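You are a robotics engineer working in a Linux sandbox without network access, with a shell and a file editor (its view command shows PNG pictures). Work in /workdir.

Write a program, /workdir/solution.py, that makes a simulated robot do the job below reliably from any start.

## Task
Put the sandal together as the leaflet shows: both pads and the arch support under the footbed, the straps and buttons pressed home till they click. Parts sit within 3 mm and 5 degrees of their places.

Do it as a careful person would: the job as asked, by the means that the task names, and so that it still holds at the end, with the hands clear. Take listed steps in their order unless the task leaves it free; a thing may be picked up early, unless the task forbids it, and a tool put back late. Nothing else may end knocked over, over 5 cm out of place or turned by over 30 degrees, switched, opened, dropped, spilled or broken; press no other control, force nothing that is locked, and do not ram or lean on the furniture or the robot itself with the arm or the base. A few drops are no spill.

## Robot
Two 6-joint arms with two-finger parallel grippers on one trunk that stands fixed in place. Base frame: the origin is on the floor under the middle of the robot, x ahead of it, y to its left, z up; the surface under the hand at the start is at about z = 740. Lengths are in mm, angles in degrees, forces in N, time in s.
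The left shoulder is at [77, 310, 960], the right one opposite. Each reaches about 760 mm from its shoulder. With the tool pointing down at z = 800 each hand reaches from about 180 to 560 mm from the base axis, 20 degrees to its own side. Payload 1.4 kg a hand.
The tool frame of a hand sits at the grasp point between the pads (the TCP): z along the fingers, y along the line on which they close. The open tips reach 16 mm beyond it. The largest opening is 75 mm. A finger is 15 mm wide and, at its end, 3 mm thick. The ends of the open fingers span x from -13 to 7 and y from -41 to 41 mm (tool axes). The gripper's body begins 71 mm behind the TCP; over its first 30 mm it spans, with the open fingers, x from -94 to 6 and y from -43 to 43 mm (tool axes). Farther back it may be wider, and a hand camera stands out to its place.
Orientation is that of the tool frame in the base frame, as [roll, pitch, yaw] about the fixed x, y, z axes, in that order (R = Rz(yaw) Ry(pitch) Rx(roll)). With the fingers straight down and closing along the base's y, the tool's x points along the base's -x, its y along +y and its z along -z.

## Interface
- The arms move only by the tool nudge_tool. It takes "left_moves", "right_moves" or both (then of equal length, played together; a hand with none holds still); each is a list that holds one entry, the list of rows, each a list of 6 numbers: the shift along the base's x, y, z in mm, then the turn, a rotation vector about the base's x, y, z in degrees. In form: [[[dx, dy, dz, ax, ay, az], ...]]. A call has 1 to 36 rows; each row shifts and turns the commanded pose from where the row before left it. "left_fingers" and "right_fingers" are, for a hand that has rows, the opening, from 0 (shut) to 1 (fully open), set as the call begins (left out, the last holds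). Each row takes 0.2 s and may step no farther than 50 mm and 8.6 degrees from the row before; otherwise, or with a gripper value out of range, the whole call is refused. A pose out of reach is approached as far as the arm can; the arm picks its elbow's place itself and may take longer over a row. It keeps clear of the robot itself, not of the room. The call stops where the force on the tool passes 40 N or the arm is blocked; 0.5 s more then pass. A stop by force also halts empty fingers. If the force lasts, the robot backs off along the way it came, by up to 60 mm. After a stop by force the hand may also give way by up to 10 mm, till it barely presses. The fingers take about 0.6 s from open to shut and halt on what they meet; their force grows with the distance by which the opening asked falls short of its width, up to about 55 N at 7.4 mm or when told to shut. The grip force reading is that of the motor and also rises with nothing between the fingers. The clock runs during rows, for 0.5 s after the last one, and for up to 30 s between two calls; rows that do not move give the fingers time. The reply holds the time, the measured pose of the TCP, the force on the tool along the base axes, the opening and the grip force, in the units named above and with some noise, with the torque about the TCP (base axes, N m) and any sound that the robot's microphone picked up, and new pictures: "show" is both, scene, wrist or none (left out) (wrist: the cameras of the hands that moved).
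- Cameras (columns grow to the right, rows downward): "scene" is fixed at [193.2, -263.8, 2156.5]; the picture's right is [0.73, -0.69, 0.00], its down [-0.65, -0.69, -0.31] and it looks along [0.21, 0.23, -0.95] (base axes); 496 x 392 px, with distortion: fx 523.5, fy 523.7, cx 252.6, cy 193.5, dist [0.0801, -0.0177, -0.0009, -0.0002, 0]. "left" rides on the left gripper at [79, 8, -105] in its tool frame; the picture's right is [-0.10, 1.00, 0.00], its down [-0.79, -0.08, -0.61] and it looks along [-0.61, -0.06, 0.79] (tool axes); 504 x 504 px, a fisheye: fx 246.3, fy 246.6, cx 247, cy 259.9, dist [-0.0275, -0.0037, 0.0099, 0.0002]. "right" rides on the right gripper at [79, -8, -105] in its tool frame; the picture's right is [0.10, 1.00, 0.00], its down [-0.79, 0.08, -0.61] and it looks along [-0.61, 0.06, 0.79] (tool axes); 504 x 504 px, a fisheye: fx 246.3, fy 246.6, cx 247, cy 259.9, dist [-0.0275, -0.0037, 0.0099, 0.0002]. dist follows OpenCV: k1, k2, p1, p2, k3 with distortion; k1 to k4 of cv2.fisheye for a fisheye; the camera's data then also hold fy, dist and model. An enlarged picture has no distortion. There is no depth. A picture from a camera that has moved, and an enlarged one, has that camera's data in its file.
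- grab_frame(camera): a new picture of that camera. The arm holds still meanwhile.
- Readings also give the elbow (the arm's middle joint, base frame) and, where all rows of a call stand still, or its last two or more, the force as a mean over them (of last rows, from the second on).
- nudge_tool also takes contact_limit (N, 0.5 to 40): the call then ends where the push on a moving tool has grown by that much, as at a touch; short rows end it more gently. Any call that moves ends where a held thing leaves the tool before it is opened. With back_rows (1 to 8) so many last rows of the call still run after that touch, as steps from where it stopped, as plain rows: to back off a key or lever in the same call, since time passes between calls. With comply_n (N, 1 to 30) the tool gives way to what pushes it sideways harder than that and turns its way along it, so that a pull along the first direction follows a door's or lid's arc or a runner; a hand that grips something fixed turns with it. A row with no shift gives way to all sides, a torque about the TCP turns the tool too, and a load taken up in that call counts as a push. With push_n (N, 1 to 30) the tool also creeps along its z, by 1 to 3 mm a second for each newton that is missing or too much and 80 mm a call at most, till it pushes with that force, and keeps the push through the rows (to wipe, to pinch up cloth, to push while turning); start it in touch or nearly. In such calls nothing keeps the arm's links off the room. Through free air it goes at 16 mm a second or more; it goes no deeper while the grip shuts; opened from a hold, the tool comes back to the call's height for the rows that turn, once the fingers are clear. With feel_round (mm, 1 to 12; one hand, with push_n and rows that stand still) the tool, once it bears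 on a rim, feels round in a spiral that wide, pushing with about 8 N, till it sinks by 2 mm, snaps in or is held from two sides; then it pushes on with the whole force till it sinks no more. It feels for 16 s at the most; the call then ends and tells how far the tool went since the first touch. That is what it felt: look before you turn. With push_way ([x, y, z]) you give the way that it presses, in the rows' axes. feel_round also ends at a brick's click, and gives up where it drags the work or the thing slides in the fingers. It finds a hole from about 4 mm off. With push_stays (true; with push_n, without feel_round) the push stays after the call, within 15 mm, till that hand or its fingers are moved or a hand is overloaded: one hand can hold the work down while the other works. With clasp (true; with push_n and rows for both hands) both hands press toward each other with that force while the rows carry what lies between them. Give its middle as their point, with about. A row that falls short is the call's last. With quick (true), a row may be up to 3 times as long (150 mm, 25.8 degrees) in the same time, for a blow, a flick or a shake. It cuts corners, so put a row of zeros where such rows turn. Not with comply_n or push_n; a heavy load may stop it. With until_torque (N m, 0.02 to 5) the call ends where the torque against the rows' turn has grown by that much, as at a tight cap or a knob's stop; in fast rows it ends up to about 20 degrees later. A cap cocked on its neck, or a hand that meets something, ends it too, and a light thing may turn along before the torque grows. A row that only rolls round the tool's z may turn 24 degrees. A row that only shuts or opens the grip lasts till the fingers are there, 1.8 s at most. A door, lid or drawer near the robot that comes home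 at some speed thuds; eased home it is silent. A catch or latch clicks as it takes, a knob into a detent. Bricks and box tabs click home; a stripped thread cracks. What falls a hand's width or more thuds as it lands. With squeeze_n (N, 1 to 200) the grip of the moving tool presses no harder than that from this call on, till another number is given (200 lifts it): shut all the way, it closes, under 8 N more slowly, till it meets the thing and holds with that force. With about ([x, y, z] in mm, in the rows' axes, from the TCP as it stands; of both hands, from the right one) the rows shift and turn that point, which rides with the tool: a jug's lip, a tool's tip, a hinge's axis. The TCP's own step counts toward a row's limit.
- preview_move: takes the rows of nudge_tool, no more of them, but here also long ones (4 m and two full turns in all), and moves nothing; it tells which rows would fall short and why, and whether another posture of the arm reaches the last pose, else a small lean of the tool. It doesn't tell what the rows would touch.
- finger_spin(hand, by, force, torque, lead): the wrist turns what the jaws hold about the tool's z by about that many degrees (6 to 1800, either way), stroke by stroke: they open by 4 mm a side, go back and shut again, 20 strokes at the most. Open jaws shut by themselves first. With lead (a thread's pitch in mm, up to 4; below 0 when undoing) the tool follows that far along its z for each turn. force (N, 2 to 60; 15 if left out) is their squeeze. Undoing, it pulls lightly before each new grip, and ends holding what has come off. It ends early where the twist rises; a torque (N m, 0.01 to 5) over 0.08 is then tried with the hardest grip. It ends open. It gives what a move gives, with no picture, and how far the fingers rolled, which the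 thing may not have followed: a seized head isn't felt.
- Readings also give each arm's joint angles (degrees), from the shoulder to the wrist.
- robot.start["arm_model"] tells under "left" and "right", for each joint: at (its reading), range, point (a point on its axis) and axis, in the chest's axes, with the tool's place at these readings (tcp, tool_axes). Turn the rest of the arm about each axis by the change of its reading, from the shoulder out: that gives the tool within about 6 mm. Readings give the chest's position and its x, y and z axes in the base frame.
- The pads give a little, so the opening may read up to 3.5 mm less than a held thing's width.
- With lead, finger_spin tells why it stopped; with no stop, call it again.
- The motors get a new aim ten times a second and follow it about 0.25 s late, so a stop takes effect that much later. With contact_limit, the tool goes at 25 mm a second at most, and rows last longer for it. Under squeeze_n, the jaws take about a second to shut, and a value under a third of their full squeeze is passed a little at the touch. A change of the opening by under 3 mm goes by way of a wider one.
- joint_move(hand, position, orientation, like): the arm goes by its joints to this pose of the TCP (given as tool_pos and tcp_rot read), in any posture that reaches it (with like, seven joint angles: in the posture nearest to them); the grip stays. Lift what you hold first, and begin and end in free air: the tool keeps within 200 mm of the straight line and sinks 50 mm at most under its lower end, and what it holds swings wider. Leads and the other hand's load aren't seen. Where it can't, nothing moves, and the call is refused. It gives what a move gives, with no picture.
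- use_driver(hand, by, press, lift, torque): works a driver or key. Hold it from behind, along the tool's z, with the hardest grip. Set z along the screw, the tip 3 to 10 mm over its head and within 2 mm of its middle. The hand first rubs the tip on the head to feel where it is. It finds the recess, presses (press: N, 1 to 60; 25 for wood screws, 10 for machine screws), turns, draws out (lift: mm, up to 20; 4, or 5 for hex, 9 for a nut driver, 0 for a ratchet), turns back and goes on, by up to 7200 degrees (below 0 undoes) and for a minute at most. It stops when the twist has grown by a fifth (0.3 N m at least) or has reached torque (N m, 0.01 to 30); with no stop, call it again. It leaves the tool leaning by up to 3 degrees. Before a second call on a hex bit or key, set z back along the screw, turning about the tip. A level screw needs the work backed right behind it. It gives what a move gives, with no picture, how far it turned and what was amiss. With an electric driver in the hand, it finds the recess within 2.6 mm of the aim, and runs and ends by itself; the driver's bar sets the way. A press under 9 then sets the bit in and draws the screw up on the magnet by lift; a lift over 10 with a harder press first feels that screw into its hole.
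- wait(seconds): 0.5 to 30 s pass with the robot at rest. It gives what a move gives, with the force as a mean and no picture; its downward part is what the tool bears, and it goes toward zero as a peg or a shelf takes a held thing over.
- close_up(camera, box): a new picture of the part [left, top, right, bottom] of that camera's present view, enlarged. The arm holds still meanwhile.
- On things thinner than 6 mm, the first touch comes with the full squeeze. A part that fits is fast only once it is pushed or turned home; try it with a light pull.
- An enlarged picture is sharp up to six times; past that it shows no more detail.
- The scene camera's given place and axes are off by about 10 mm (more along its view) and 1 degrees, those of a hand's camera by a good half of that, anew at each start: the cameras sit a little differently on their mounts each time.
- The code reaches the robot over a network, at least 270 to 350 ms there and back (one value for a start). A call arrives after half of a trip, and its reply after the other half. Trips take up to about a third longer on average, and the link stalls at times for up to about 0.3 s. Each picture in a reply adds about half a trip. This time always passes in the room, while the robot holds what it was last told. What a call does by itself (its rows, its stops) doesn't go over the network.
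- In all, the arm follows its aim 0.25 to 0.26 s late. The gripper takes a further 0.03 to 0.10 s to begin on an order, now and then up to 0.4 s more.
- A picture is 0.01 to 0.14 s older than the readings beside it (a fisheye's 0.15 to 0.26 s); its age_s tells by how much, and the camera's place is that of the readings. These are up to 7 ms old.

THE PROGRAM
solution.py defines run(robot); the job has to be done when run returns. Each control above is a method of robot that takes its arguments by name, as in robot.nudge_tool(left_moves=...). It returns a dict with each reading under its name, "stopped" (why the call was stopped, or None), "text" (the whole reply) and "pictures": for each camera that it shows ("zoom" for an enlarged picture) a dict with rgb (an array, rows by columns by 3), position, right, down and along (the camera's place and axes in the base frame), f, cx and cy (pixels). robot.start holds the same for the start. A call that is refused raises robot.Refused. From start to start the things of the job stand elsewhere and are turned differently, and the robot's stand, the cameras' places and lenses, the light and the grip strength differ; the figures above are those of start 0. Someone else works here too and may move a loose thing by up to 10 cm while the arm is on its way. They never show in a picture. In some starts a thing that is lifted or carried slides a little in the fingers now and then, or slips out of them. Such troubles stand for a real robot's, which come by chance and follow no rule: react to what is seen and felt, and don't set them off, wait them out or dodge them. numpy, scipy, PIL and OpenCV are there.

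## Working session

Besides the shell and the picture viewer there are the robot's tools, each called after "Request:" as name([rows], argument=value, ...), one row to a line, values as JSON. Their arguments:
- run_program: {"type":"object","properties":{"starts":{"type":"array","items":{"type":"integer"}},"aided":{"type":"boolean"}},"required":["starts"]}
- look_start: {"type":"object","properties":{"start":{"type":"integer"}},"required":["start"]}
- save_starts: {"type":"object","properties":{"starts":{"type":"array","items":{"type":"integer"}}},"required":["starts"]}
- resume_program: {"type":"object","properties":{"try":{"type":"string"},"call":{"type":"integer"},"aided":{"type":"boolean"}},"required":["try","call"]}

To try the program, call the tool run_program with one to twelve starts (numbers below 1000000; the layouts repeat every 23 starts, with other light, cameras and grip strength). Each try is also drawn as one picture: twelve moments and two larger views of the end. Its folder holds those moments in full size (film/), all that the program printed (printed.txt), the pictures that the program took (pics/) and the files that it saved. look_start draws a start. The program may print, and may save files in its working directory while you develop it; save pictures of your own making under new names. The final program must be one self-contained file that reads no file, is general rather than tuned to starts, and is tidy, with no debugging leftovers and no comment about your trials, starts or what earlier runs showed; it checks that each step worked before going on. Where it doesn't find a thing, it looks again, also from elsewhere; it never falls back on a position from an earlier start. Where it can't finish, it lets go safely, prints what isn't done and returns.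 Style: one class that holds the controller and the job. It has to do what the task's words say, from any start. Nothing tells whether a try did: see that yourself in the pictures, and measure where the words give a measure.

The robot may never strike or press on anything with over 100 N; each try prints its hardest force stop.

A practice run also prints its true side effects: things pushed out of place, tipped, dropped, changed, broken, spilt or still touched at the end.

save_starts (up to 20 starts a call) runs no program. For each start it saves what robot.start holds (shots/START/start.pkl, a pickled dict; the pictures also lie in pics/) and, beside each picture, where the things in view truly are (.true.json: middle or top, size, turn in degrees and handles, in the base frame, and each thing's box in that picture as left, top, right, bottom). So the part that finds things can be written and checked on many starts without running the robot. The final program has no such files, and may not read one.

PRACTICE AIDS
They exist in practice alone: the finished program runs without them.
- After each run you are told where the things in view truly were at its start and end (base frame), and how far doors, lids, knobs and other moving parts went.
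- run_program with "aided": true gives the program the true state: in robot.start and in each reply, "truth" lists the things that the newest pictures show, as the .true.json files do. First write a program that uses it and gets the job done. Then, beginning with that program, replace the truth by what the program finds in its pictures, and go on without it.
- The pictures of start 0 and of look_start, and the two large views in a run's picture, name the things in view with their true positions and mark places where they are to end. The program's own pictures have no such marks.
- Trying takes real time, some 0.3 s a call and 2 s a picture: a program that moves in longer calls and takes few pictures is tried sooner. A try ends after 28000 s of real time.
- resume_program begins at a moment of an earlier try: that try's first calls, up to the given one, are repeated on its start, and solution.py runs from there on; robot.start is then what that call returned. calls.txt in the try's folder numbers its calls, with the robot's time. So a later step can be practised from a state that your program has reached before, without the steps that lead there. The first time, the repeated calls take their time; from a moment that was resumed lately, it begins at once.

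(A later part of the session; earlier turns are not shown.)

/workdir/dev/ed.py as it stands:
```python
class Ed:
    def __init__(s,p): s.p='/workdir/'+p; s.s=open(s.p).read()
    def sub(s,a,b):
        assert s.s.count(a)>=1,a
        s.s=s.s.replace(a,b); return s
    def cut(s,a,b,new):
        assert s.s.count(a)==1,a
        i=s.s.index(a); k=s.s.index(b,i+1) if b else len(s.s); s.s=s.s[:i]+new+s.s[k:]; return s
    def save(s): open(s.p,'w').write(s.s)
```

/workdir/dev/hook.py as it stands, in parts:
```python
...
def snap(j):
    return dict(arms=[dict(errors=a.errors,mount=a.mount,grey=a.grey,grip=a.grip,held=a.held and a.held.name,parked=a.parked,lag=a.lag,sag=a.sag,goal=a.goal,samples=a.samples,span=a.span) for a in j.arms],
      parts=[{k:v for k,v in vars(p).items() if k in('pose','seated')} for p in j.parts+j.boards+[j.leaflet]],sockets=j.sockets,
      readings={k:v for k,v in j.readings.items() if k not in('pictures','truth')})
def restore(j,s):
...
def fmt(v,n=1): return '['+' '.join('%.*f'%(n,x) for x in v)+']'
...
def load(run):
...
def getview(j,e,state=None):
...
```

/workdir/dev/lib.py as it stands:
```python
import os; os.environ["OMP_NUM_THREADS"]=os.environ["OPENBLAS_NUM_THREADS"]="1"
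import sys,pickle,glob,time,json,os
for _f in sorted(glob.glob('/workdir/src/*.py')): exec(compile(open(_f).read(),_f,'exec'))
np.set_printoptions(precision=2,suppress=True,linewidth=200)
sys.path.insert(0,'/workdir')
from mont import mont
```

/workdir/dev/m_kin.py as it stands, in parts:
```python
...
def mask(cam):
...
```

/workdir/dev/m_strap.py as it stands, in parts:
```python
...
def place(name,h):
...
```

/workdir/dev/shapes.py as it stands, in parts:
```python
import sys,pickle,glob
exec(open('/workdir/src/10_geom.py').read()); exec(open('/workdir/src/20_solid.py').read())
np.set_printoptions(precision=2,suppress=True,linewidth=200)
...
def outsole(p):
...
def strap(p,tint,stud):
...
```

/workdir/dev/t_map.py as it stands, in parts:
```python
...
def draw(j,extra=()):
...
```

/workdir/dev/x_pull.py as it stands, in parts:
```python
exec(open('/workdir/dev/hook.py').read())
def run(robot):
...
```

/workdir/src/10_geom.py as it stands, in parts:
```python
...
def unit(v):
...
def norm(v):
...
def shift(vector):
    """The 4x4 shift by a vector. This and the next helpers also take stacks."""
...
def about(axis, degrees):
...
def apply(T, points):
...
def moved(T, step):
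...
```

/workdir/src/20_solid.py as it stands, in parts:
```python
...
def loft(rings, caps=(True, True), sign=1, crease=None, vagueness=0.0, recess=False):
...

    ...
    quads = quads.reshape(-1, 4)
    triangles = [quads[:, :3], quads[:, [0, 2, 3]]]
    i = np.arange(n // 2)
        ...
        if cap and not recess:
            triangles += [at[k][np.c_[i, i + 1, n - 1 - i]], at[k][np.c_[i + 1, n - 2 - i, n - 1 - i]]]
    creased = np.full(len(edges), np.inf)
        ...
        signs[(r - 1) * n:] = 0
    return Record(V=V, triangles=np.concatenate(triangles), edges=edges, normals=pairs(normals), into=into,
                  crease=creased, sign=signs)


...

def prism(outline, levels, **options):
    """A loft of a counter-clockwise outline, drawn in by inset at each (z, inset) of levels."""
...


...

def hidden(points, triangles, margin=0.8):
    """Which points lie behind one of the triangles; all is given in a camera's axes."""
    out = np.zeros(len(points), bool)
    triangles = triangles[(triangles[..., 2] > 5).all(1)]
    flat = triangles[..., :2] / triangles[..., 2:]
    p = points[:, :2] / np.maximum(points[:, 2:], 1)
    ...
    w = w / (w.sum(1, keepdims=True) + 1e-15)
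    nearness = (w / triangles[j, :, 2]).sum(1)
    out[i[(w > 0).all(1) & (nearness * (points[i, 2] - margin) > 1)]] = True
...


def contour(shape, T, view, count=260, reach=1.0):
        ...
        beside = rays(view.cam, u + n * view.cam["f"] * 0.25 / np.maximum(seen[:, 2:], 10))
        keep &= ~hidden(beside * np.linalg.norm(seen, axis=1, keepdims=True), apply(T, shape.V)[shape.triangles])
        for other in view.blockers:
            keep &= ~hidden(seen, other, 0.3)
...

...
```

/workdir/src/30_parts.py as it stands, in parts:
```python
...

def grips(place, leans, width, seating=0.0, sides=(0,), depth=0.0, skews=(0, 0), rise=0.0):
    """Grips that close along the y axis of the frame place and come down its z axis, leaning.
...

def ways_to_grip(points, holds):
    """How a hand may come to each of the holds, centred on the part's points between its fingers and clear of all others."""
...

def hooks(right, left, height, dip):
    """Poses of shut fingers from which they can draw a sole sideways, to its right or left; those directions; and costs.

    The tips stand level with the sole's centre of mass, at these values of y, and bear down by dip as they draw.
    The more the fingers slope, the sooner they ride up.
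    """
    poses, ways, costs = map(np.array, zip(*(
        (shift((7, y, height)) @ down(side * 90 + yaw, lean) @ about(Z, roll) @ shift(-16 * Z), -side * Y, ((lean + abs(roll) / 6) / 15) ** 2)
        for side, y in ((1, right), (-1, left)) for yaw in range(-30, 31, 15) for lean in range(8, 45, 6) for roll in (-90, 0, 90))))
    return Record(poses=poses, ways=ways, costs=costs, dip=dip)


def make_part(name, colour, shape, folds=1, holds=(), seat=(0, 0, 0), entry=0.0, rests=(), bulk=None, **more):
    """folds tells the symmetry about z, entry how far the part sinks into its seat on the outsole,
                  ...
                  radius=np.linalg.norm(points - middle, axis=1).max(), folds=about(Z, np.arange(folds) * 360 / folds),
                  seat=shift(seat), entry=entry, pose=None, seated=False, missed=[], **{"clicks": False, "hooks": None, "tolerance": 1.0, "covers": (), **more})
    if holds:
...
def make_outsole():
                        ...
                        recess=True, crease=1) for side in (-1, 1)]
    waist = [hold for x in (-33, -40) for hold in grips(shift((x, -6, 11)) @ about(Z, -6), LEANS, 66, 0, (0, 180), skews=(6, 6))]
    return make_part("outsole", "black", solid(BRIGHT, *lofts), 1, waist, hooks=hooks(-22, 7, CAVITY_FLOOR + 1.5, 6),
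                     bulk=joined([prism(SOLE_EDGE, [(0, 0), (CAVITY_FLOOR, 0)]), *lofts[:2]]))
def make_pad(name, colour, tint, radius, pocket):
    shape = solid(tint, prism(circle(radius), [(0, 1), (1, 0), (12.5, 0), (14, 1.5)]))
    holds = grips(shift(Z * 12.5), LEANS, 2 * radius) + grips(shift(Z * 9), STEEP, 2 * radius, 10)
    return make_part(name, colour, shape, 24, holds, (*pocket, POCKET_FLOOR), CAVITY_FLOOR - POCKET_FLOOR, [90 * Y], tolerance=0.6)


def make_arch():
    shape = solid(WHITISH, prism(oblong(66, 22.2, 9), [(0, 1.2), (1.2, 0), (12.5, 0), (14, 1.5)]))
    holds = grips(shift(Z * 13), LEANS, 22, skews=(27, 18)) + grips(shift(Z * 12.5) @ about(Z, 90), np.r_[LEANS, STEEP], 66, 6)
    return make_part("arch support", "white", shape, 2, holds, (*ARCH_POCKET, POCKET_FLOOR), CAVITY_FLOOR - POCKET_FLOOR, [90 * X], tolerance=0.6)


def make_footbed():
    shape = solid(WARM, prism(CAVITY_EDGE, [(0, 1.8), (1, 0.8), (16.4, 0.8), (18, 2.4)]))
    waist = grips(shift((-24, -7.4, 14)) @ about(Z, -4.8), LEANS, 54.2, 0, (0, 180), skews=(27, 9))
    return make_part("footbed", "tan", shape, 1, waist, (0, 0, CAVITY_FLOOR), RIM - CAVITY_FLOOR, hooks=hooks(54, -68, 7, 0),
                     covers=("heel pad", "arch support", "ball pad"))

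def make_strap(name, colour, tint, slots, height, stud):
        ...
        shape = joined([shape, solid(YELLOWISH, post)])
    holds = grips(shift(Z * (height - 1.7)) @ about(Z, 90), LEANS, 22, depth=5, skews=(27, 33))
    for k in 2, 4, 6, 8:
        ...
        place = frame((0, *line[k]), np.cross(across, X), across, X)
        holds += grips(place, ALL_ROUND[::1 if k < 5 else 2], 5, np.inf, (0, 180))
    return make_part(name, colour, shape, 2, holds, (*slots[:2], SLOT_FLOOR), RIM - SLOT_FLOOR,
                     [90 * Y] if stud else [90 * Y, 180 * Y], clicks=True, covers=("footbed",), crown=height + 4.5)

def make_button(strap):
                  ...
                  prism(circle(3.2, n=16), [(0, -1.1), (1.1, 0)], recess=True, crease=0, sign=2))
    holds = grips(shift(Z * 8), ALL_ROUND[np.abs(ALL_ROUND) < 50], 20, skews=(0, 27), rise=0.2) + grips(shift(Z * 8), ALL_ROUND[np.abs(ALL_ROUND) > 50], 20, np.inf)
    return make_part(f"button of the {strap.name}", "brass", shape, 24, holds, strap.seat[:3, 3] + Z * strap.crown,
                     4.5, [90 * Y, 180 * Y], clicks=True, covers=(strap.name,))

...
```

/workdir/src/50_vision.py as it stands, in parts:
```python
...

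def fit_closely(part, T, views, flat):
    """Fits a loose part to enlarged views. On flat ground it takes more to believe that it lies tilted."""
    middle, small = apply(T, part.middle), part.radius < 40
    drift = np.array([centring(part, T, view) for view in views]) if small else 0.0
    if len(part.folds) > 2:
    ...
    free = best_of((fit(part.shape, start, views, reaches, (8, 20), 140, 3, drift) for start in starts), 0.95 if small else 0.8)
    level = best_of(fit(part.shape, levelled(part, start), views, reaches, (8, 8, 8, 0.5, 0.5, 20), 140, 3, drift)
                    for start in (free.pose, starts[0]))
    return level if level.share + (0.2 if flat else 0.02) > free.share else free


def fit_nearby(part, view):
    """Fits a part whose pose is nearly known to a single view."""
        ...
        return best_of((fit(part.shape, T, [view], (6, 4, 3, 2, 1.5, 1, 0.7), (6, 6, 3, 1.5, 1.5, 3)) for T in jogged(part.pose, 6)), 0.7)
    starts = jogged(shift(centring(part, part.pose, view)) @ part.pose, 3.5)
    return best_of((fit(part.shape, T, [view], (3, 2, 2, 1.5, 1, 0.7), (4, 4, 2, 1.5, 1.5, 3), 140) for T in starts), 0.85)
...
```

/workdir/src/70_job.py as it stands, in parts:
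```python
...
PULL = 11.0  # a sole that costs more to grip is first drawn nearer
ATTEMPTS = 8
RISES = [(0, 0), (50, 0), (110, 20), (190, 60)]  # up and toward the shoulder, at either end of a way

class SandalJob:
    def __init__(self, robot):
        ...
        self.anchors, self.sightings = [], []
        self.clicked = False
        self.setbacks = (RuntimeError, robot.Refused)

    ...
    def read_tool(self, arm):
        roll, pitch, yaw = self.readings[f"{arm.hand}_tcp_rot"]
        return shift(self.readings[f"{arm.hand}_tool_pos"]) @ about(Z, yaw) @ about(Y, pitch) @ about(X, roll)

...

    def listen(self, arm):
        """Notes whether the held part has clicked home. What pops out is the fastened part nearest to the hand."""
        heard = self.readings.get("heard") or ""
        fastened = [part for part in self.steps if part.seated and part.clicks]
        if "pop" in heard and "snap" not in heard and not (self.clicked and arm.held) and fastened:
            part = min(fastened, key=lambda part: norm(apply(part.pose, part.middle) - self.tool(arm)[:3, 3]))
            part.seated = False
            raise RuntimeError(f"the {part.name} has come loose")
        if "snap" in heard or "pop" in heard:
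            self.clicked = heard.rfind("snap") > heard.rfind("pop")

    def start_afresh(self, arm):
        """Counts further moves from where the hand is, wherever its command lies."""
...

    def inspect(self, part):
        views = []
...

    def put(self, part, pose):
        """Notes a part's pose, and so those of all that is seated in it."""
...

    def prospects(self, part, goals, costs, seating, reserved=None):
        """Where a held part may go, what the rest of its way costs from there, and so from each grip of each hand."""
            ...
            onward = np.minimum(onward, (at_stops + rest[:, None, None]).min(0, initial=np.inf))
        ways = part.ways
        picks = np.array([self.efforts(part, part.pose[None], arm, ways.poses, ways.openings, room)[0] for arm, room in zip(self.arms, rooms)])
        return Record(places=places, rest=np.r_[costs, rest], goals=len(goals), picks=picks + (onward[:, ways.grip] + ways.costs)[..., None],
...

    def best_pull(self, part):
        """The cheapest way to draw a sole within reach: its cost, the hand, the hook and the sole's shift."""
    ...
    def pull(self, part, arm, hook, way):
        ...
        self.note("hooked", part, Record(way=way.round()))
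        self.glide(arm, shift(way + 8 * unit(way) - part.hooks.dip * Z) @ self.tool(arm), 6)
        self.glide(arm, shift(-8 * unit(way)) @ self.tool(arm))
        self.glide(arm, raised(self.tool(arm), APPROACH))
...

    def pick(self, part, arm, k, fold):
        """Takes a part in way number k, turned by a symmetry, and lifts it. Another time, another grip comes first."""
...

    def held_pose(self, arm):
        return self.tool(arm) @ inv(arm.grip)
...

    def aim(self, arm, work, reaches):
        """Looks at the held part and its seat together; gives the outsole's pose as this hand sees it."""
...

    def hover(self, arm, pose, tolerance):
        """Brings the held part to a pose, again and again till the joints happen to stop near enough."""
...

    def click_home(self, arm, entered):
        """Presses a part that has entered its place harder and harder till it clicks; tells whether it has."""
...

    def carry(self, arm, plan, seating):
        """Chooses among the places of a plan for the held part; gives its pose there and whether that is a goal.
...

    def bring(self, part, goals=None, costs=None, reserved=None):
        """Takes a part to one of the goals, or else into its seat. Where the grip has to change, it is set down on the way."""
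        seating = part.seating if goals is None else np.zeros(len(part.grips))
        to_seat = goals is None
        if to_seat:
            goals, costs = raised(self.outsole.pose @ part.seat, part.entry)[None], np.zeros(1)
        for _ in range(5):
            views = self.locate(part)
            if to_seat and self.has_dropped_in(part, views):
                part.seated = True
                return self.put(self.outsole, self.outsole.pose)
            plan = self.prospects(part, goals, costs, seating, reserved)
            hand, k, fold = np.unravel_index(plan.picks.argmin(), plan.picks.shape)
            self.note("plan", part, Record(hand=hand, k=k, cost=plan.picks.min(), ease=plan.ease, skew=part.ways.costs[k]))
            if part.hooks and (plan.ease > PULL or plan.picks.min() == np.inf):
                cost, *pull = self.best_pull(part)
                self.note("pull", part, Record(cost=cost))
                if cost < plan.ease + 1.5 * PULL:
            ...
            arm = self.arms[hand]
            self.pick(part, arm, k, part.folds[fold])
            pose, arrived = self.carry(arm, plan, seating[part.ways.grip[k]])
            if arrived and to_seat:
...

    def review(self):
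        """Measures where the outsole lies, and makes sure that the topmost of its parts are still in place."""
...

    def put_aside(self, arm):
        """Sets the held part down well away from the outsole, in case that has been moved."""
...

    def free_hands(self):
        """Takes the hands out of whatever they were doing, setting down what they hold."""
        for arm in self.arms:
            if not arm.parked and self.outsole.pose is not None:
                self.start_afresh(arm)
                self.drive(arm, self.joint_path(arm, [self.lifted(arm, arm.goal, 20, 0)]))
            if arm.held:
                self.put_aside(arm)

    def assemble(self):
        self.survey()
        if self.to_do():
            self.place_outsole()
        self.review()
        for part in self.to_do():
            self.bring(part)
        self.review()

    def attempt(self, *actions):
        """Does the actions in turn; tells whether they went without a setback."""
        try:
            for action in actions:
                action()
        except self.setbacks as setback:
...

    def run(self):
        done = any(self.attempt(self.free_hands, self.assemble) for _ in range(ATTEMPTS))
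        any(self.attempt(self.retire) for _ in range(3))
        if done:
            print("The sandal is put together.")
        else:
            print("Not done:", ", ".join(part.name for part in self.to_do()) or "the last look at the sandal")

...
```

```bash
cd /workdir && ls runs | tr '\n' ' '; cat > dev/t_bq.py <<'E'
exec(open('/workdir/dev/hook.py').read())
for d in sorted(glob.glob('/workdir/runs/02[0-4]*')):
    run=os.path.basename(d)
    try: j,log=load(run)
    except Exception as e: continue
    calls={x['call']:x for x in log if x['kind']=='call'}
    for e in log:
        if e['kind']=='touch' and 'button' in e['part']:
            restore(j,e['state']); arm=next(a for a in j.arms if a.held); c=calls[e['call']]; p=calls[e['call']-1]
            key='middle' if 'middle' in e['part'] else 'instep'
            T=j.tool(arm); S=e['found']['pose']; S=j.outsole.pose
            mv=np.subtract(c['reply'][arm.hand+'_tool_pos'],p['reply'][arm.hand+'_tool_pos'])
            st=[(t['centre'],t['tilt']) for k in (p,c,calls[e['call']+1]) for t in k['reply'].get('truth') or [] if key in t['name'] and 'button' not in t['name']]
            print(run,e['call'],key,arm.hand,c['reply'].get('heard'),'move',fmt(mv@S[:3,:3]),'dF',fmt(np.subtract(c['reply'][arm.hand+'_force'],p['reply'][arm.hand+'_force'])@S[:3,:3],0),'z',fmt(T[:3,2]@S[:3,:3]),'r %.0f'%norm((T-arm.base)[:2,3]),'dt %.1f'%(c['reply']['time']-p['reply']['time']),[s[1] for s in st])
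E
python dev/t_bq.py; python - <<'E'
exec(open('/workdir/dev/hook.py').read())
j,log=load('024_start219')
for x in log:
    if x['kind']=='call' and x['call'] in(439,440,441): print(x['call'],x['reply']['text'][:900].split('left_tool')[0], x['reply']['text'][-400:])
E
```

```text
002_start1 004_start0 005_start0 006_start10 006_start6 006_start7 007_start29 007_start30 007_start33 008_start26 008_start29 008_start3 008_start41 008_start52 008_start6 009_start6 010_start6 011_start100 011_start101 011_start102 011_start103 011_start104 011_start105 011_start106 011_start107 011_start108 011_start109 011_start110 011_start111 012_start115 012_start116 013_start112 013_start113 013_start114 013_start117 013_start118 013_start119 013_start120 013_start121 013_start122 013_start125 013_start129 013_start133 014_start140 014_start141 014_start142 014_start144 014_start145 014_start159 014_start160 015_start141 015_start151 016_start141 017_start141 018_start141 018_start151 019_start151 020_start162 020_start163 020_start164 020_start165 020_start166 020_start168 021_start164 021_start166 021_start169 021_start174 021_start176 021_start180 022_start161 022_start170 022_start171 022_start173 022_start179 022_start181 022_start185 022_start188 023_start173 024_start208 024_start209 024_start211 024_start216 024_start217 024_start219 024_start227 024_start229 025_start229 026_start229 027_start219 021_start164 281 middle right snap move [0.5 0.3 -11.3] dF [-5 -3 10] z [-0.0 0.0 -1.0] r 453 dt 2.2 [0, 0, 0]
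021_start164 356 instep right snap move [-0.4 1.8 -11.9] dF [1 -2 8] z [-0.1 0.1 -1.0] r 493 dt 2.2 [0, 0, 0]
021_start166 340 middle right snap move [-0.4 -0.1 -10.4] dF [-3 2 8] z [0.0 0.0 -1.0] r 373 dt 2.4 [0, 0, 0]
021_start166 370 instep right None move [0.3 0.3 -16.5] dF [-6 3 13] z [0.0 -0.3 -1.0] r 417 dt 2.3 [0, 0, 0]
021_start166 387 instep right None move [0.3 -0.1 -15.5] dF [-5 3 10] z [0.0 -0.3 -1.0] r 418 dt 2.3 [0, 0, 0]
021_start166 402 instep right None move [0.6 0.1 -16.9] dF [-6 0 12] z [0.0 -0.3 -1.0] r 418 dt 2.4 [0, 0, 0]
021_start166 419 instep right None move [0.9 0.5 -15.6] dF [-3 1 8] z [0.0 -0.3 -1.0] r 417 dt 2.3 [0, 0, 0]
021_start166 435 instep right None move [0.0 0.0 -16.6] dF [-8 4 12] z [0.0 -0.2 -1.0] r 417 dt 2.3 [0, 0, 0]
021_start166 516 instep right snap move [-0.8 -0.8 -10.2] dF [5 0 6] z [0.0 0.0 -1.0] r 416 dt 2.4 [0, 0, 0]
021_start174 379 middle right snap move [0.8 0.7 -10.3] dF [-9 -3 6] z [-0.0 0.0 -1.0] r 493 dt 2.2 [0, 0, 0]
021_start174 409 instep right snap move [0.4 -1.2 -10.2] dF [-5 -1 6] z [0.0 -0.0 -1.0] r 448 dt 2.2 [0, 0, 0]
022_start173 468 middle right None move [0.9 -2.6 -3.5] dF [-0 5 9] z [0.5 -0.5 -0.8] r 505 dt 2.2 [0, 0, 0]
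022_start173 477 middle right None move [1.5 -1.8 -2.2] dF [-5 -0 8] z [0.5 -0.5 -0.8] r 506 dt 2.4 [0, 0, 0]
022_start173 486 middle right None move [1.4 -2.2 -1.7] dF [-5 -2 5] z [0.5 -0.5 -0.8] r 506 dt 2.2 [0, 0, 0]
022_start173 495 middle right None move [1.0 -2.1 -1.1] dF [-11 -6 1] z [0.5 -0.5 -0.8] r 506 dt 2.2 [0, 0, 0]
022_start179 579 middle left None move [-0.9 -0.4 -7.2] dF [14 -1 11] z [0.4 -0.0 -0.9] r 526 dt 2.2 [0, 0, 0]
024_start216 398 middle right snap move [-0.3 -1.7 -7.4] dF [5 0 11] z [0.0 -0.0 -1.0] r 462 dt 2.3 [0, 0, 0]
024_start216 424 instep right snap move [0.6 0.5 -11.5] dF [3 -2 10] z [0.0 0.0 -1.0] r 427 dt 2.3 [0, 0, 0]
024_start219 440 middle right snap, pop move [0.5 0.7 -10.6] dF [7 2 12] z [0.4 0.4 -0.8] r 490 dt 2.2 [0, 1, 2]
024_start219 451 middle right None move [2.2 0.5 -3.2] dF [-3 -4 6] z [0.5 0.4 -0.8] r 488 dt 2.3 [2, 4, 4]
024_start219 459 middle right None move [2.0 0.9 -0.1] dF [-1 -1 2] z [0.5 0.4 -0.7] r 486 dt 2.2 [3, 3, 3]
024_start219 467 middle right None move [4.9 1.7 -1.6] dF [-2 -2 4] z [0.6 0.5 -0.7] r 490 dt 2.2 [5, 5, 5]
439 time: 1002.6
 : [-180.0, 35.9, -131.9]
right_force: [-8.1, -3.7, 0.7]
right_torque: [0.02, 0.03, 0.07]
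right_gripper_width: 18.8
right_grasp_force: 49.7
right_joint angles: [19.9, 35.7, 0.0, 91.2, 20.5, 73.9, -23.5]
right_elbow: [225.4, -242.0, 1173.8]
right joints allow a turn about the tool's z of: [140.0, -90.0]
chest position: [0.1, 0.1, 960.0]
chest axes: [[1.0, 0.0, 0.0], [0.0, 1.0, 0.0], [0.0, 0.0, 1.0]]
440 time: 1004.8
 an force: [-1.48, -1.52, 7.56]
right_torque: [-0.06, 0.3, 0.03]
right_gripper_width: 18.8
right_grasp_force: 49.8
right_joint angles: [19.9, 36.8, 0.0, 92.2, 18.3, 74.0, -22.9]
right_elbow: [225.4, -239.6, 1171.1]
right joints allow a turn about the tool's z of: [140.0, -90.0]
chest position: [-0.2, 0.1, 960.0]
chest axes: [[1.0, 0.0, 0.0003], [0.0, 1.0, 0.0], [-0.0003, 0.0, 1.0]]
heard: snap, pop
441 time: 1006.9
 right_mean force: [-4.58, -3.41, 19.34]
right_torque: [-0.2, 0.42, -0.04]
right_gripper_width: 18.8
right_grasp_force: 50.3
right_joint angles: [19.8, 36.9, 0.0, 92.5, 17.6, 73.7, -22.7]
right_elbow: [230.5, -240.2, 1174.2]
right joints allow a turn about the tool's z of: [140.0, -90.0]
chest position: [-0.3, 0.1, 960.0]
chest axes: [[1.0, 0.0, 0.0005], [0.0, 1.0, 0.0001], [-0.0005, -0.0001, 1.0]]
```

```bash
cd /workdir && cat dev/x_pull.py; cat dev/t_pull.py; cat dev/t_hand.py; cat runs/027_start219/notes.txt | tail -20
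```

```text
exec(open('/workdir/dev/hook.py').read())
def run(robot):
    _,log=load('024_start219'); st=pickle.load(open('/workdir/runs/024_start219/log.pkl','rb'))[0]
    robot.start=st; j=Dev(robot)
    i,e=next((i,e) for i,e in enumerate(log) if e['kind']=='hooked'); restore(j,e['state']); arm=next(a for a in j.arms if not a.parked)
    P=[x for x in log[:i] if x['kind']=='pregrasp'][-1]['found']['pose']; way=unit(e['found']['way']); T0=j.tool(arm)
    def show(d):
        r=robot.close_up(camera=arm.hand,box=[150,150,350,350]); T=inv(P)@j.tool(arm)
        print(d,fmt(apply(T,(0,0,16))),j.readings[arm.hand+'_force'],[(t['centre'],t['yaw'],t['tilt']) for t in r['truth'] if 'outsole' in t['name']])
    j.glide(arm,raised(T0,8),4)
    T1=shift(apply(P,(3,-8,5.5+3+3))-apply(T0,(0,0,16)))@T0
    j.close_in(arm,raised(T1,8)); j.close_in(arm,T1); show('over')
    j.press(arm,5,6); show('pressed')
    for d in range(6):
        before=j.joints(arm); j.nudge(arm,np.tile(np.r_[way*5,0,0,0],(3,1)),push_n=5,push_way=[0,0,-1]); show(15*d+15)
exec(open('/workdir/dev/hook.py').read())
ims=[]
for run in sys.argv[1:]:
    j,log=load(run)
    for i,e in enumerate(log):
        if e['kind']=='hooked':
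            restore(j,e['state']); arm=next(a for a in j.arms if not a.parked); pre=[x for x in log[:i] if x['kind']=='pregrasp'][-1]; P=pre['found']['pose']; part=next(p for p in j.parts if p.name==e['part'])
            tr=lambda it:next(([t['centre'],t['yaw']] for x in it if x['kind']=='call' for t in (x['reply'].get('truth') or []) if part.name in t['name'] and 'board' not in t['name']),None)
            print(run,e['call'],'way',e['found']['way'],'before',tr(log[:i][::-1]),'after',tr([x for x in log[i:] if x['call']>e['call']+3]))
            for x in [x for x in log if x['kind']=='call' and e['call']<=x['call']<=e['call']+3]:
                j.readings=x['reply']; T=inv(P)@j.tool(arm); print('   tip',fmt(apply(T,(0,0,16))),'z',fmt(T[:3,2],2),'y',fmt(T[:3,1],2),'F',x['reply'][arm.hand+'_force'])
            v=getview(j,[x for x in log[:i] if x['kind']=='view'][-1]); a=bgr(v,1.8); ims.append(outline(a,v,part.shape,P,n=200))
mont(ims[:6],'/workdir/pics/a.png',3,500)
exec(open('/workdir/dev/hook.py').read())
def grabs(run,name=''):
    """yields lists of grip events, one list for each pick"""
    j,log=load(run); cur=None
    sur=[e for e in log if e['kind']=='survey'][0]; restore(j,sur['state']); W=gauge(j,truth(int(run.split('start')[1])))
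    out=[]
    for i,e in enumerate(log):
        if e['kind']=='pregrasp': pre=e
        if e['kind']=='closed' and e['part'].startswith(name):
            restore(j,e['state']); arm=next(a for a in j.arms if not a.parked)
            cur=Record(run=run,reached=inv(pre['found']['pose'])@j.tool(arm),width=j.width(arm),events=[],j=j,W=W,name=e['part']); out.append(cur)
        if e['kind']=='grip' and e['part'].startswith(name):
            vs=[x for x in log[:i] if x['kind']=='view']; vs=vs[-2:] if 'aim' in vs[-1]['by'] and e['part']!='footbed' else vs[-1:]
            tr=next(x for x in log if x['kind']=='call' and x['call']==e['call'])['reply'].get('truth') or []
            cur.events.append((e,vs,tr))
    return [c for c in out if c.events]
def compare(c,part,P,tr):
    key='button' if 'button' in part.name else part.name[:4]
    m=apply(inv(c.W)@P,part.middle); tr=[t for t in tr if key in t['name'] and 'board' not in t['name']]
    if not tr: return None
    t=min(tr,key=lambda t:norm(m-t['centre'])); P=inv(c.W)@P; per=360/len(part.folds)
    return np.r_[m-t['centre'],0 if per<20 else (heading(P[:3,0])-t['yaw']+per/2)%per-per/2,angle(P[:3,2],Z),t['tilt']]
def bench(name,globs,show=None,quiet=False):
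    ims=[]; rows=[]
    for d in sorted(sum((glob.glob('/workdir/runs/'+r) for r in globs),[])):
        if not os.path.exists(d+'/log.pkl'): continue
        for c in grabs(os.path.basename(d),name):
            j=c.j; grip=None
            for n,(e,vs,tr) in enumerate(c.events[:3]):
                views=[getview(j,x,e['state']) for x in vs]; j.readings=e['state']['readings']; arm=views[0].arm; part=arm.held
                old=j.tool(arm)@e['found']['pose']@inv(arm.grip)
                if grip is not None: arm.grip=grip
                R=[]; j.note=lambda k,p,f:R.append(f); g0=arm.grip
                try: j.measure_grip(arm,views,[c.reached,moved(c.reached,gap(arm.grip,c.reached)/2)] if n==0 else ())
                except RuntimeError: pass
                grip=arm.grip; a,b=compare(c,part,old,tr),compare(c,part,j.held_pose(arm),tr)
                if b is not None: rows.append(np.r_[b,R[-1].share])
                if not quiet: print(c.run[-3:],'#%d'%e['call'],'w%.1f'%c.width,'old %.2f'%e['found']['share'],a is not None and fmt(a,0),'new %.2f'%R[-1].share,b is not None and fmt(b,0),'step',fmt(gap(inv(grip)@g0,np.eye(4)),0))
                if show and show(c,e,R[-1],b):
                    v=views[-1]; im=bgr(v,1.3); outline(im,v,part.shape,j.held_pose(arm),n=100,r=22); cv2.putText(im,'%s #%d %.2f'%(c.run[-3:],e['call'],R[-1].share),(5,25),0,.8,(0,255,0),2); ims.append(im)
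    if ims: mont(ims[:12],'/workdir/pics/a.png',4,380)
    return np.array(rows)
if __name__=='__main__':
    bench(sys.argv[1],sys.argv[2:],lambda c,e,f,b:f.share<0.7 or b is not None and abs(b[4]-b[5])>4)cat: runs/027_start219/notes.txt: No such file or directory
```

```bash
cd /workdir && cp -r src /workdir/dev/src_024 && python - <<'E'
import sys; sys.path.insert(0,'dev')
from ed import Ed
e=Ed('src/30_parts.py')
e.cut('def grips(','def ways_to_grip','''def grips(place, leans, width, seating=lambda side, lean: (lean / 20) ** 2, sides=(0,), depth=0.0, skews=(0, 0), rise=0.0):
    """Grips that close along the y axis of the frame place and come down its z axis, leaning.

    width is the part's there, and seating gives the cost of seating the part so held. The hand may
    come askew, turned about z and x by up to skews; the part then comes round as the fingers shut.
    Tilted about x, the hand stays higher by rise for each degree.
    """
    yaws, tilts = (np.unique(np.linspace(-limit, limit, 7)) for limit in skews)
    slants = [(raised(about(Z, yaw) @ about(X, tilt), rise * abs(tilt)), (yaw / 8) ** 2 + (tilt / (0.4 * skews[1] + 1)) ** 2)
              for yaw in yaws for tilt in tilts]
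    tools = [(about(Z, side) @ about(Y, 180 - lean) @ shift(depth * Z - PAD_MIDDLE), seating(side, lean))
             for side in sides for lean in leans]
    return [Record(pose=place @ tool, width=width, seating=cost,
                   ways=[(place @ slant @ tool, skew + 4 * (skew > 1e-6)) for slant, skew in slants]) for tool, cost in tools]


''')
e.cut('def hooks(','def make_part','''def hooks(right, left, height, dip):
    """Poses of shut fingers from which they can draw a sole sideways, to its right or left; those directions; and costs.

    The tips stand at this height by the sole's centre of mass, at these values of y, and bear down by dip
    as they draw. The more the fingers slope, the sooner they ride up.
    """
    poses, ways, costs = map(np.array, zip(*(
        (shift((3, y, 0)) @ down(side * 90 + yaw, lean) @ about(Z, roll) @ shift(-16 * Z), -side * Y, ((lean + abs(roll) / 6) / 15) ** 2)
        for side, y in ((1, right), (-1, left)) for yaw in range(-30, 31, 15) for lean in range(8, 45, 6) for roll in (-90, 0, 90))))
    return Record(poses=raised(poses, height - apply(poses, HAND)[..., 2].min(-1)), ways=ways, costs=costs, dip=dip)


''')
e.sub('''seat=shift(seat), entry=entry, pose=None, seated=False, missed=[], **{"clicks": False, "hooks": None, "tolerance": 1.0, "covers": (), **more})''',
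'''seat=shift(seat), entry=entry, pose=None, seated=False, doubted=False, missed=[], tried=[],
                  **{"forces": (), "hooks": None, "tolerance": 1.0, "covers": (), "reversible": False, **more})''')
e.sub('grips(shift((x, -6, 11)) @ about(Z, -6), LEANS, 66, 0, (0, 180), skews=(6, 6))','grips(shift((x, -6, 11)) @ about(Z, -6), LEANS, 66, sides=(0, 180), skews=(6, 6))')
e.sub('hooks=hooks(-22, 7, CAVITY_FLOOR + 1.5, 6)','hooks=hooks(ARCH_POCKET[1], ARCH_POCKET[1], POCKET_FLOOR + 1, 5)')
e.sub('grips(shift(Z * 9), STEEP, 2 * radius, 10)','grips(shift(Z * 9), STEEP, 2 * radius, lambda side, lean: 10 + (lean / 20) ** 2)')
e.sub('[90 * Y], tolerance=0.6)','[90 * Y],\n                     tolerance=0.6, reversible=True)')
e.sub('[90 * X], tolerance=0.6)','[90 * X],\n                     tolerance=0.6, reversible=True)')
e.sub(''' + grips(shift(Z * 12.5) @ about(Z, 90), np.r_[LEANS, STEEP], 66, 6)''','''
    holds += grips(shift(Z * 12.5) @ about(Z, 90), np.r_[LEANS, STEEP], 66, lambda side, lean: 6 + (lean / 20) ** 2)''')
e.sub('''    waist = grips(shift((-24, -7.4, 14)) @ about(Z, -4.8), LEANS, 54.2, 0, (0, 180), skews=(27, 9))''','''    waist = grips(shift((-24, -7.4, 14)) @ about(Z, -4.8), LEANS, 54.2, shows_outsole, (0, 180), skews=(27, 9))''')
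e.sub('''def make_footbed():
''','''def make_footbed():
    def shows_outsole(side, lean):
        return (lean / 20) ** 2 if (lean > 10) == (side == 0) else np.inf

''')
e.sub('hooks(54, -68, 7, 0)','hooks(54, -68, 4, 0)')
e.sub('''LEANS, 22, depth=5, skews=(27, 33))''','''LEANS, 22, lambda side, lean: (lean / 12) ** 2, depth=5, skews=(27, 33))''')
e.sub('''5, np.inf, (0, 180))''','''5, lambda side, lean: np.inf, (0, 180))''')
e.sub('clicks=True, covers=("footbed",)','forces=(18, 25, 30), covers=("footbed",)')
e.cut('    holds = grips(shift(Z * 8), ALL_ROUND','    return make_part(f"button','''    holds = grips(shift(Z * 8), ALL_ROUND[np.abs(ALL_ROUND) < 50], 20, lambda side, lean: (lean / 5) ** 2 if abs(lean) < 20 else np.inf,
                  skews=(0, 27), rise=0.2)
    holds += grips(shift(Z * 8), ALL_ROUND[np.abs(ALL_ROUND) > 50], 20, lambda side, lean: np.inf)
''')
e.sub('clicks=True, covers=(strap.name,)','forces=(12, 18, 24), covers=(strap.name,)')
e.save()

e=Ed('src/50_vision.py')
e.sub('''def fit_closely(''','''def righted(part, T):
    """A pose that looks the same, with the top of a reversible part up."""
    flip = shift(part.middle) @ about(X, 180) @ shift(-part.middle)
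    return T @ flip if part.reversible and T[2, 2] < -0.1 else T


def fit_closely(''')
e.sub('''    middle, small = apply(T, part.middle), part.radius < 40
''','''    T, middle, small = righted(part, T), apply(T, part.middle), part.radius < 40
''')
e.sub('''    level = best_of(fit(part.shape, levelled(part, start), views, reaches, (8, 8, 8, 0.5, 0.5, 20), 140, 3, drift)
                    for start in (free.pose, starts[0]))
''','''    free.pose = righted(part, free.pose)
    level = best_of(fit(part.shape, levelled(part, start), views, reaches, (8, 8, 8, 0.5, 0.5, 20), 140, 3, drift)
                    for start in (free.pose, starts[0]))
''')
e.cut('def fit_nearby(','    starts = jogged(shift(centring','''def fit_large(shape, T, views):
    """Fits a large shape that lies nearly level and whose pose is nearly known."""
    starts = [(T, 3), (T, 8)] + [(start, 4) for distance in (4, 9) for start in jogged(T, distance)[1:]]
    return best_of((fit(shape, start, views, [r for r in (8, 6, 4, 3, 2, 1.5, 1, 0.7) if r <= reach], (6, 6, 3, 1, 1, 3), 400)
                    for start, reach in starts), 0.75)


def fit_nearby(part, view):
    """Fits a part whose pose is nearly known to a single view."""
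    if part.radius > 30:
        return fit_large(part.shape, part.pose, [view])
''')
e.save()

e=Ed('src/20_solid.py')
e.sub('''def prism(''','''def triangles(shape, T):
    return apply(T, shape.V)[shape.triangles]


def prism(''')
e.sub('apply(T, shape.V)[shape.triangles])\n        for other','triangles(shape, T))\n        for other')
e.sub('''    triangles = [quads[:, :3], quads[:, [0, 2, 3]]]''','''    faces = [quads[:, :3], quads[:, [0, 2, 3]]]''')
e.sub('''            triangles += [at[k]''','''            faces += [at[k]''')
e.sub('np.concatenate(triangles), edges','np.concatenate(faces), edges')
e.sub('''def hidden(points, triangles, margin=0.8):''','''def hidden(points, faces, margin=0.8):''')
e.sub('''    triangles = triangles[(triangles[..., 2] > 5).all(1)]
    flat = triangles[..., :2] / triangles[..., 2:]''','''    faces = faces[(faces[..., 2] > 5).all(1)]
    flat = faces[..., :2] / faces[..., 2:]''')
e.sub('w / triangles[j, :, 2]','w / faces[j, :, 2]')
e.save()
E
grep -n "clicks" src/*.py
```

```text
src/70_job.py:79:        fastened = [part for part in self.steps if part.seated and part.clicks]
src/70_job.py:582:            costs += np.where(distance < 12, 2 * REGRIP, 0.6 * REGRIP * np.clip(1 - distance / (40 + 40 * part.clicks), 0, 1))
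src/70_job.py:701:        """Presses a part that has entered its place harder and harder till it clicks; tells whether it has."""
src/70_job.py:730:            home = self.click_home(arm, entered) if part.clicks else entered
src/70_job.py:745:        view.blockers = [apply(inv(view.pose) @ work.pose, rest.V)[rest.triangles]] * part.clicks
src/70_job.py:755:            return min(self.misfit(part, work, view) for view in views) < (5 if part.clicks else 2)
src/70_job.py:764:        return near and not part.clicks and max(self.misfit(part, self.outsole.pose, view) for view in views) < 1.5
```

```bash
cd /workdir && python - <<'E'
import sys; sys.path.insert(0,'dev')
from ed import Ed
e=Ed('src/30_parts.py')
e.sub('''**{"forces": (), "hooks": None, "tolerance": 1.0, "covers": (), "reversible": False, **more})''','''clicks="forces" in more,
                  **{"forces": (), "hooks": None, "tolerance": 1.0, "covers": (), "reversible": False, **more})''')
e.sub('tolerance=0.6, reversible=True)','tolerance=0.6, proud=2.7, reversible=True)')
e.sub('covers=("heel pad", "arch support", "ball pad"))','proud=5, covers=("heel pad", "arch support", "ball pad"))')
e.sub('forces=(18, 25, 30), covers','forces=(18, 25, 30), proud=6, covers')
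e.sub('forces=(12, 18, 24), covers','forces=(12, 18, 24), proud=3.5, covers')
e.save()
e=Ed('src/70_job.py')
e.sub('ATTEMPTS = 8\n','PATIENCE = 6  # how many attempts in a row may end with no further part in place\n')
e.sub('        self.clicked = False\n        self.setbacks','        self.setbacks')
e.cut('    def listen(','    def start_afresh','''    def listen(self, arm):
        """A snap tells that the held part has clicked home; after a pop, any fastened part may be loose."""
        heard = self.readings.get("heard") or ""
        if "snap" in heard and arm.held and arm.held.clicks:
            arm.held.seated = True
        if "pop" in heard:
            for part in self.steps:
                part.doubted = part.seated and part.clicks
            raise RuntimeError("something has popped out")

''')
e.cut('    def inspect(','    def put(','''    def inspect(self, part, margin, earlier=()):
        """Two enlarged views of a part with a margin round it, from elsewhere than the earlier ones."""
        views = []
        for _ in range(2):
            arm, q = self.vantage(part, [*earlier, *views])
            self.travel(arm, q, FULL_OPENING)
            around = apply(part.pose, part.middle) + ball(part.radius + margin)
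            views.append(self.close_up(arm, apply(inv(self.tool(arm) @ arm.mount), around)))
        return views

    def locate(self, part):
        """Measures where a loose part lies now, or the outsole with what is seated in it."""
        views = self.inspect(part, 10)
        near = distance_to(area(apply(part.pose, part.skin[:200]))) < 8
        found = fit_closely(self.whole(part), part.pose, views, np.ptp(self.heights(self.with_contents(part))[near]) < 1)
        self.note("locate", part, found)
        if found.share < 0.45:
            part.missed.append(apply(part.pose, part.middle))
            raise RuntimeError(f"the {part.name} is not where it was seen")
        self.put(part, self.settled(part, found.pose))

''')
e.cut('        ways = part.ways\n        picks = np.array([self.efforts(part, part.pose[None], arm, ways.poses','    def best_pull','''        picks = np.array([self.picking(part, arm, room) for arm, room in zip(self.arms, rooms)])
        return Record(places=places, rest=np.r_[costs, rest], goals=len(goals), ease=picks.min(),
                      picks=picks + onward[:, part.ways.grip, None])

''')
e.sub('''    def prospects(''','''    def picking(self, part, arm, room):
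        """What it costs a hand to take a part in each way, turned by each symmetry.

        Its camera should see the part as it comes, and it should not come as it has in vain before.
        """
        ways = part.ways
        costs = self.efforts(part, part.pose[None], arm, ways.poses, ways.openings, room)[0] + ways.costs[:, None]
        way, fold = np.nonzero(costs < np.inf)
        tools = part.pose @ part.folds[fold] @ ways.poses[way]
        sight = np.linspace(arm.mount[:3, 3] - APPROACH * Z, np.zeros(3), 16)[:-4]
        costs[way, fold] += 15 * (clearance(room, apply(tools, sight)).min(-1) < 1)
        for tool in part.tried:
            costs[way, fold] += 3 * np.exp(-np.square((tools - tool)[:, :3, :3]).sum((1, 2)) / 0.3)
        return costs

    def prospects(''')
e.sub('''        self.glide(arm, shift(way + 8 * unit(way) - part.hooks.dip * Z) @ self.tool(arm), 6)
''','''        start = raised(self.tool(arm), -part.hooks.dip)
        self.glide(arm, start, 3)
        self.glide(arm, shift(way + 8 * unit(way)) @ start, 6)
''')
e.cut('    def pick(','    def held_pose','''    def grasp(self, part, arm, k, fold):
        """Grips a part in way number k, turned by a symmetry; gives the grip in which the fingers came to it."""
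        tool, opening, number = fold @ part.ways.poses[k], part.ways.openings[k], part.ways.grip[k]
        part.tried.append(part.pose @ tool)
        reached = inv(self.come_to(part, arm, tool, opening)) @ self.tool(arm)
        self.set_fingers(arm, 0)
        self.note("closed", part, Record(off=gap(reached, tool).round(1), opening=opening))
        if not max(part.widths[number] - 6, 1.5) < self.width(arm) < opening - 2.5:
            self.withdraw(arm, opening)
            raise RuntimeError(f"the fingers have missed the {part.name}")
        arm.held, arm.span, arm.picked_at = part, self.width(arm), self.tool(arm)
        plain = fold @ part.grips[number]
        arm.grip = plain @ shift(apply(inv(plain) @ reached, PAD_MIDDLE) * [1, 0, 1] - PAD_MIDDLE)
        return reached

    def lift(self, arm, reached):
        """Lifts the gripped part, which may or may not have come round as the fingers shut."""
        self.glide(arm, raised(self.tool(arm), APPROACH))
        self.measure_grip(arm, [self.look_at(arm, surroundings(arm.held, self.held_pose(arm)))],
                          [reached, moved(reached, gap(arm.grip, reached) / 2)])

''')
e.cut('    def aim(','    def hover','''    def aim(self, arm, work, pressing=False):
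        """Looks at the held part and its seat together; gives the outsole's pose, near work, as this hand sees it."""
        part, views = arm.held, [self.picture(arm)]
        if part is not self.footbed:
            points = np.vstack([surroundings(part, self.held_pose(arm)), surroundings(part, work @ part.seat)])
            views.append(self.close_up(arm, apply(inv(views[0].pose), points)))
        if not pressing:
            self.measure_grip(arm, views)
        for view in views:
            view.blockers = [triangles(part.shape, inv(view.pose) @ self.held_pose(arm))]
        found = fit_large(self.whole(self.outsole).shape, work, views)
        self.note("aim", part, found)
        if found.share < 0.35:
            raise RuntimeError("the outsole is not where it was seen")
        return found.pose

''')
e.cut('    def click_home(','    def carry(','''    def has_entered(self, arm, work):
        """Whether the held part has sunk into its place on the outsole, rather than onto a rim."""
        off = (self.held_pose(arm) - work @ arm.held.seat)[:3, 3]
        self.note("entered", arm.held, Record(pose=work @ arm.held.seat))
        return off[2] < arm.held.proud and norm(off[:2]) < 7

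    def press_home(self, arm):
        """Presses the held part, which has entered its place, harder and harder till it clicks."""
        for force in arm.held.forces:
            if not arm.held.seated:
                self.press(arm, force, 6)
                self.note("pushed", arm.held, Record(pose=self.outsole.pose @ arm.held.seat))
        self.press(arm, 6, 4)

    def leave_seated(self, arm, work):
        part = arm.held
        part.seated = True
        self.put(self.outsole, shift([*work[:2, 3], self.outsole.pose[2, 3]]) @ about(Z, heading(work[:3, 0])))
        self.let_go(arm)
        self.check(part)

    def seat(self, arm, fold):
        """Puts the held part into its place on the outsole, and presses it home."""
        part, work = arm.held, self.outsole.pose

        def over(height):
            return raised(work @ part.seat @ fold, part.entry + height)

        self.travel(arm, self.joints_for(arm, over(26) @ arm.grip))
        self.close_in(arm, over(18) @ arm.grip)
        if part is not self.footbed:
            work = self.aim(arm, work)
        for _ in range(4):
            self.close_in(arm, over(6) @ arm.grip)
            work = self.aim(arm, work)
            self.hover(arm, over(4), part.tolerance)
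            self.note("ready", part, Record(pose=over(-part.entry)))
            self.press(arm, 8, 7)
            self.note("touch", part, Record(pose=over(-part.entry)))
            entered = part.seated or self.has_entered(arm, self.aim(arm, work, True))
            if entered and part.clicks:
                self.press_home(arm)
            if part.seated or (entered and not part.clicks):
                return self.leave_seated(arm, work)
            self.glide(arm, raised(self.tool(arm), (over(14) @ arm.grip - self.tool(arm))[2, 3]), 5)
            arm.samples = 0
        raise RuntimeError(f"the {part.name} does not go into its place")

    def misfit(self, part, views):
        """How far the views show a part from its place, each view being set right by the outsole."""
        work, rest = self.outsole.pose, self.whole(self.outsole, part).shape
        due, aligned, shares = work @ part.seat, [], []
        for view in views:
            view.blockers = [triangles(part.top, inv(view.pose) @ due)]
            found = fit_large(rest, work, [view])
            pose = work @ inv(found.pose) @ view.pose
            aligned.append(make_view(view.cam, pose, [triangles(rest, inv(pose) @ work)] * part.clicks, view.mask))
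            shares.append(round(found.share, 2))
        found = best_of((fit(part.top, T, aligned, (3, 2, 1.5, 1, 0.7), (3, 6), slack=0.4) for T in jogged(due, 4)), 0.85)
        off = np.linalg.norm(apply(found.pose, part.top.V) - apply(due, part.top.V), axis=1).max()
        self.note("check", part, Record(off=off, share=found.share, work=shares))
        return off if found.share > 0.5 else np.inf

    def in_place(self, part):
        """Whether a part is seen to sit in its place; before it says no, it also looks from elsewhere."""
        limit, views = 6 if part.clicks else 3, self.inspect(part, 35)
        return self.misfit(part, views) < limit or self.misfit(part, self.inspect(part, 35, views)) < limit

    def check(self, part):
        if not self.in_place(part):
            part.seated = False
            raise RuntimeError(f"the {part.name} does not sit in its place")

''')
e.cut('    def bring(','            plan = self.prospects','''    def bring(self, part, goals=None, costs=None, reserved=None):
        """Takes a part to one of the goals, or else into its seat. Where the grip has to change, it is set down on the way.

        A part that stands in its seat already is only pressed home.
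        """
        seating = part.seating if goals is None else np.zeros(len(part.grips))
        to_seat = goals is None
        if to_seat:
            goals, costs = raised(self.outsole.pose @ part.seat, part.entry)[None], np.zeros(1)
            part.seated = part.doubted = False
        for _ in range(5):
            self.locate(part)
            near = to_seat and norm((part.pose - goals[0])[:2, 3]) < 12
            if near and not part.clicks and self.in_place(part):
                part.seated = True
                return self.put(self.outsole, self.outsole.pose)
''')
e.sub('''            self.pick(part, arm, k, part.folds[fold])
''','''            reached = self.grasp(part, arm, k, part.folds[fold])
            if near and part.clicks and self.has_entered(arm, self.aim(arm, self.outsole.pose)):
                self.press_home(arm)
                return self.leave_seated(arm, self.outsole.pose)
            self.lift(arm, reached)
''')
e.sub('if part.hooks and (plan.ease','if part.hooks and len(self.with_contents(part)) == 1 and (plan.ease')
e.cut('    def review(','    def put_aside','''    def on_top(self, part):
        return part.seated and not any(other.seated and part.name in other.covers for other in self.steps)

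    def review(self):
        """Measures where the outsole lies, and makes sure that the topmost of its parts are still in place."""
        self.locate(self.outsole)
        for part in filter(self.on_top, self.steps):
            self.check(part)

''')
e.cut('    def free_hands(','    def attempt','''    def free_hands(self):
        """Takes the hands out of whatever they were doing, setting down what they hold."""
        for arm in self.arms:
            if arm.held and arm.held.seated:
                self.start_afresh(arm)
                self.let_go(arm)
            if not arm.parked and self.outsole.pose is not None:
                self.start_afresh(arm)
                self.drive(arm, self.joint_path(arm, [self.lifted(arm, arm.goal, 20, 0)]))
            if arm.held:
                self.put_aside(arm)

    def assemble(self):
        self.survey()
        if self.to_do():
            self.place_outsole()
        self.review()
        for part in self.steps:
            if not part.seated or (part.doubted and self.on_top(part)):
                self.bring(part)
        self.review()

''')
e.cut('    def run(self):','        any(self.attempt(self.retire)','''    def run(self):
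        done, fewest, stalls = False, len(self.steps), 0
        while not done and stalls < PATIENCE:
            done = self.attempt(self.free_hands, self.assemble)
            stalls = 0 if len(self.to_do()) < fewest else stalls + 1
            fewest = min(fewest, len(self.to_do()))
''')
e.save()
e=Ed('dev/hook.py'); e.sub("if k in('pose','seated')","if k in('pose','seated','doubted')").save()
E
cat > dev/t_los.py <<'E'
exec(open('/workdir/dev/hook.py').read())
j,log=load('024_start227')
for i,e in enumerate(log):
    if e['kind']=='pregrasp' and e['found']['share']<0.1:
        v=getview(j,[x for x in log[:i] if x['kind']=='view'][-1]); part=next(p for p in j.parts if p.name==e['part'])
        print(e['call'],'camera',v.pose[:3,3],'part',part.pose[:3,3],'mask',v.mask.mean())
room=j.room(v.arm,[part]); c=j.picking(part,v.arm,room); k,f=np.unravel_index(c.argmin(),c.shape); T=part.pose@part.folds[f]@part.ways.poses[k]; print(c.min(),(T@shift(-35*Z)@v.arm.mount)[:3,3],T[:3,2],part.seating[part.ways.grip[k]])
E
python dev/t_los.py; grep -h -A1 "snap" runs/02[124]*/notes.txt | grep -E "toe|midd|inst" | awk '{print $2,$3,$NF}' | sort | uniq -c | tr '\n' ';'
```

```text
242 camera [ 127.04 -393.66  908.06] part [ 186.48 -383.67  745.71] mask 1.0
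290 camera [ 129.04 -386.25  908.21] part [ 187.16 -383.5   745.68] mask 1.0
338 camera [ 128.53 -387.17  908.61] part [ 186.98 -383.6   745.63] mask 1.0
386 camera [ 126.25 -417.45  905.95] part [ 187.01 -383.74  745.79] mask 1.0
434 camera [ 128.7  -389.4   908.66] part [ 186.45 -383.96  745.58] mask 1.0
482 camera [ 126.46 -419.85  905.09] part [ 186.78 -384.23  745.72] mask 1.0
530 camera [ 126.8  -421.12  904.27] part [ 186.82 -383.57  745.76] mask 1.0
578 camera [ 127.44 -392.06  908.92] part [ 186.65 -383.74  745.72] mask 1.0
5.934964647042766 [ 148.9  -395.95  914.9 ] [-0.29  0.05 -0.96] inf
      1 inst pushed 20];      1 inst pushed 25];      3 inst touch 11];      2 inst touch 12];      1 inst touch 15];      1 inst touch 18];      1 midd touch 10];      2 midd touch 11];      3 midd touch 12];      2 midd touch 13];      2 midd touch 14];      1 toe touch 10];      1 toe touch 11];      1 toe touch 13];      2 toe touch 14];      2 toe touch 8];      3 toe touch 9];
```

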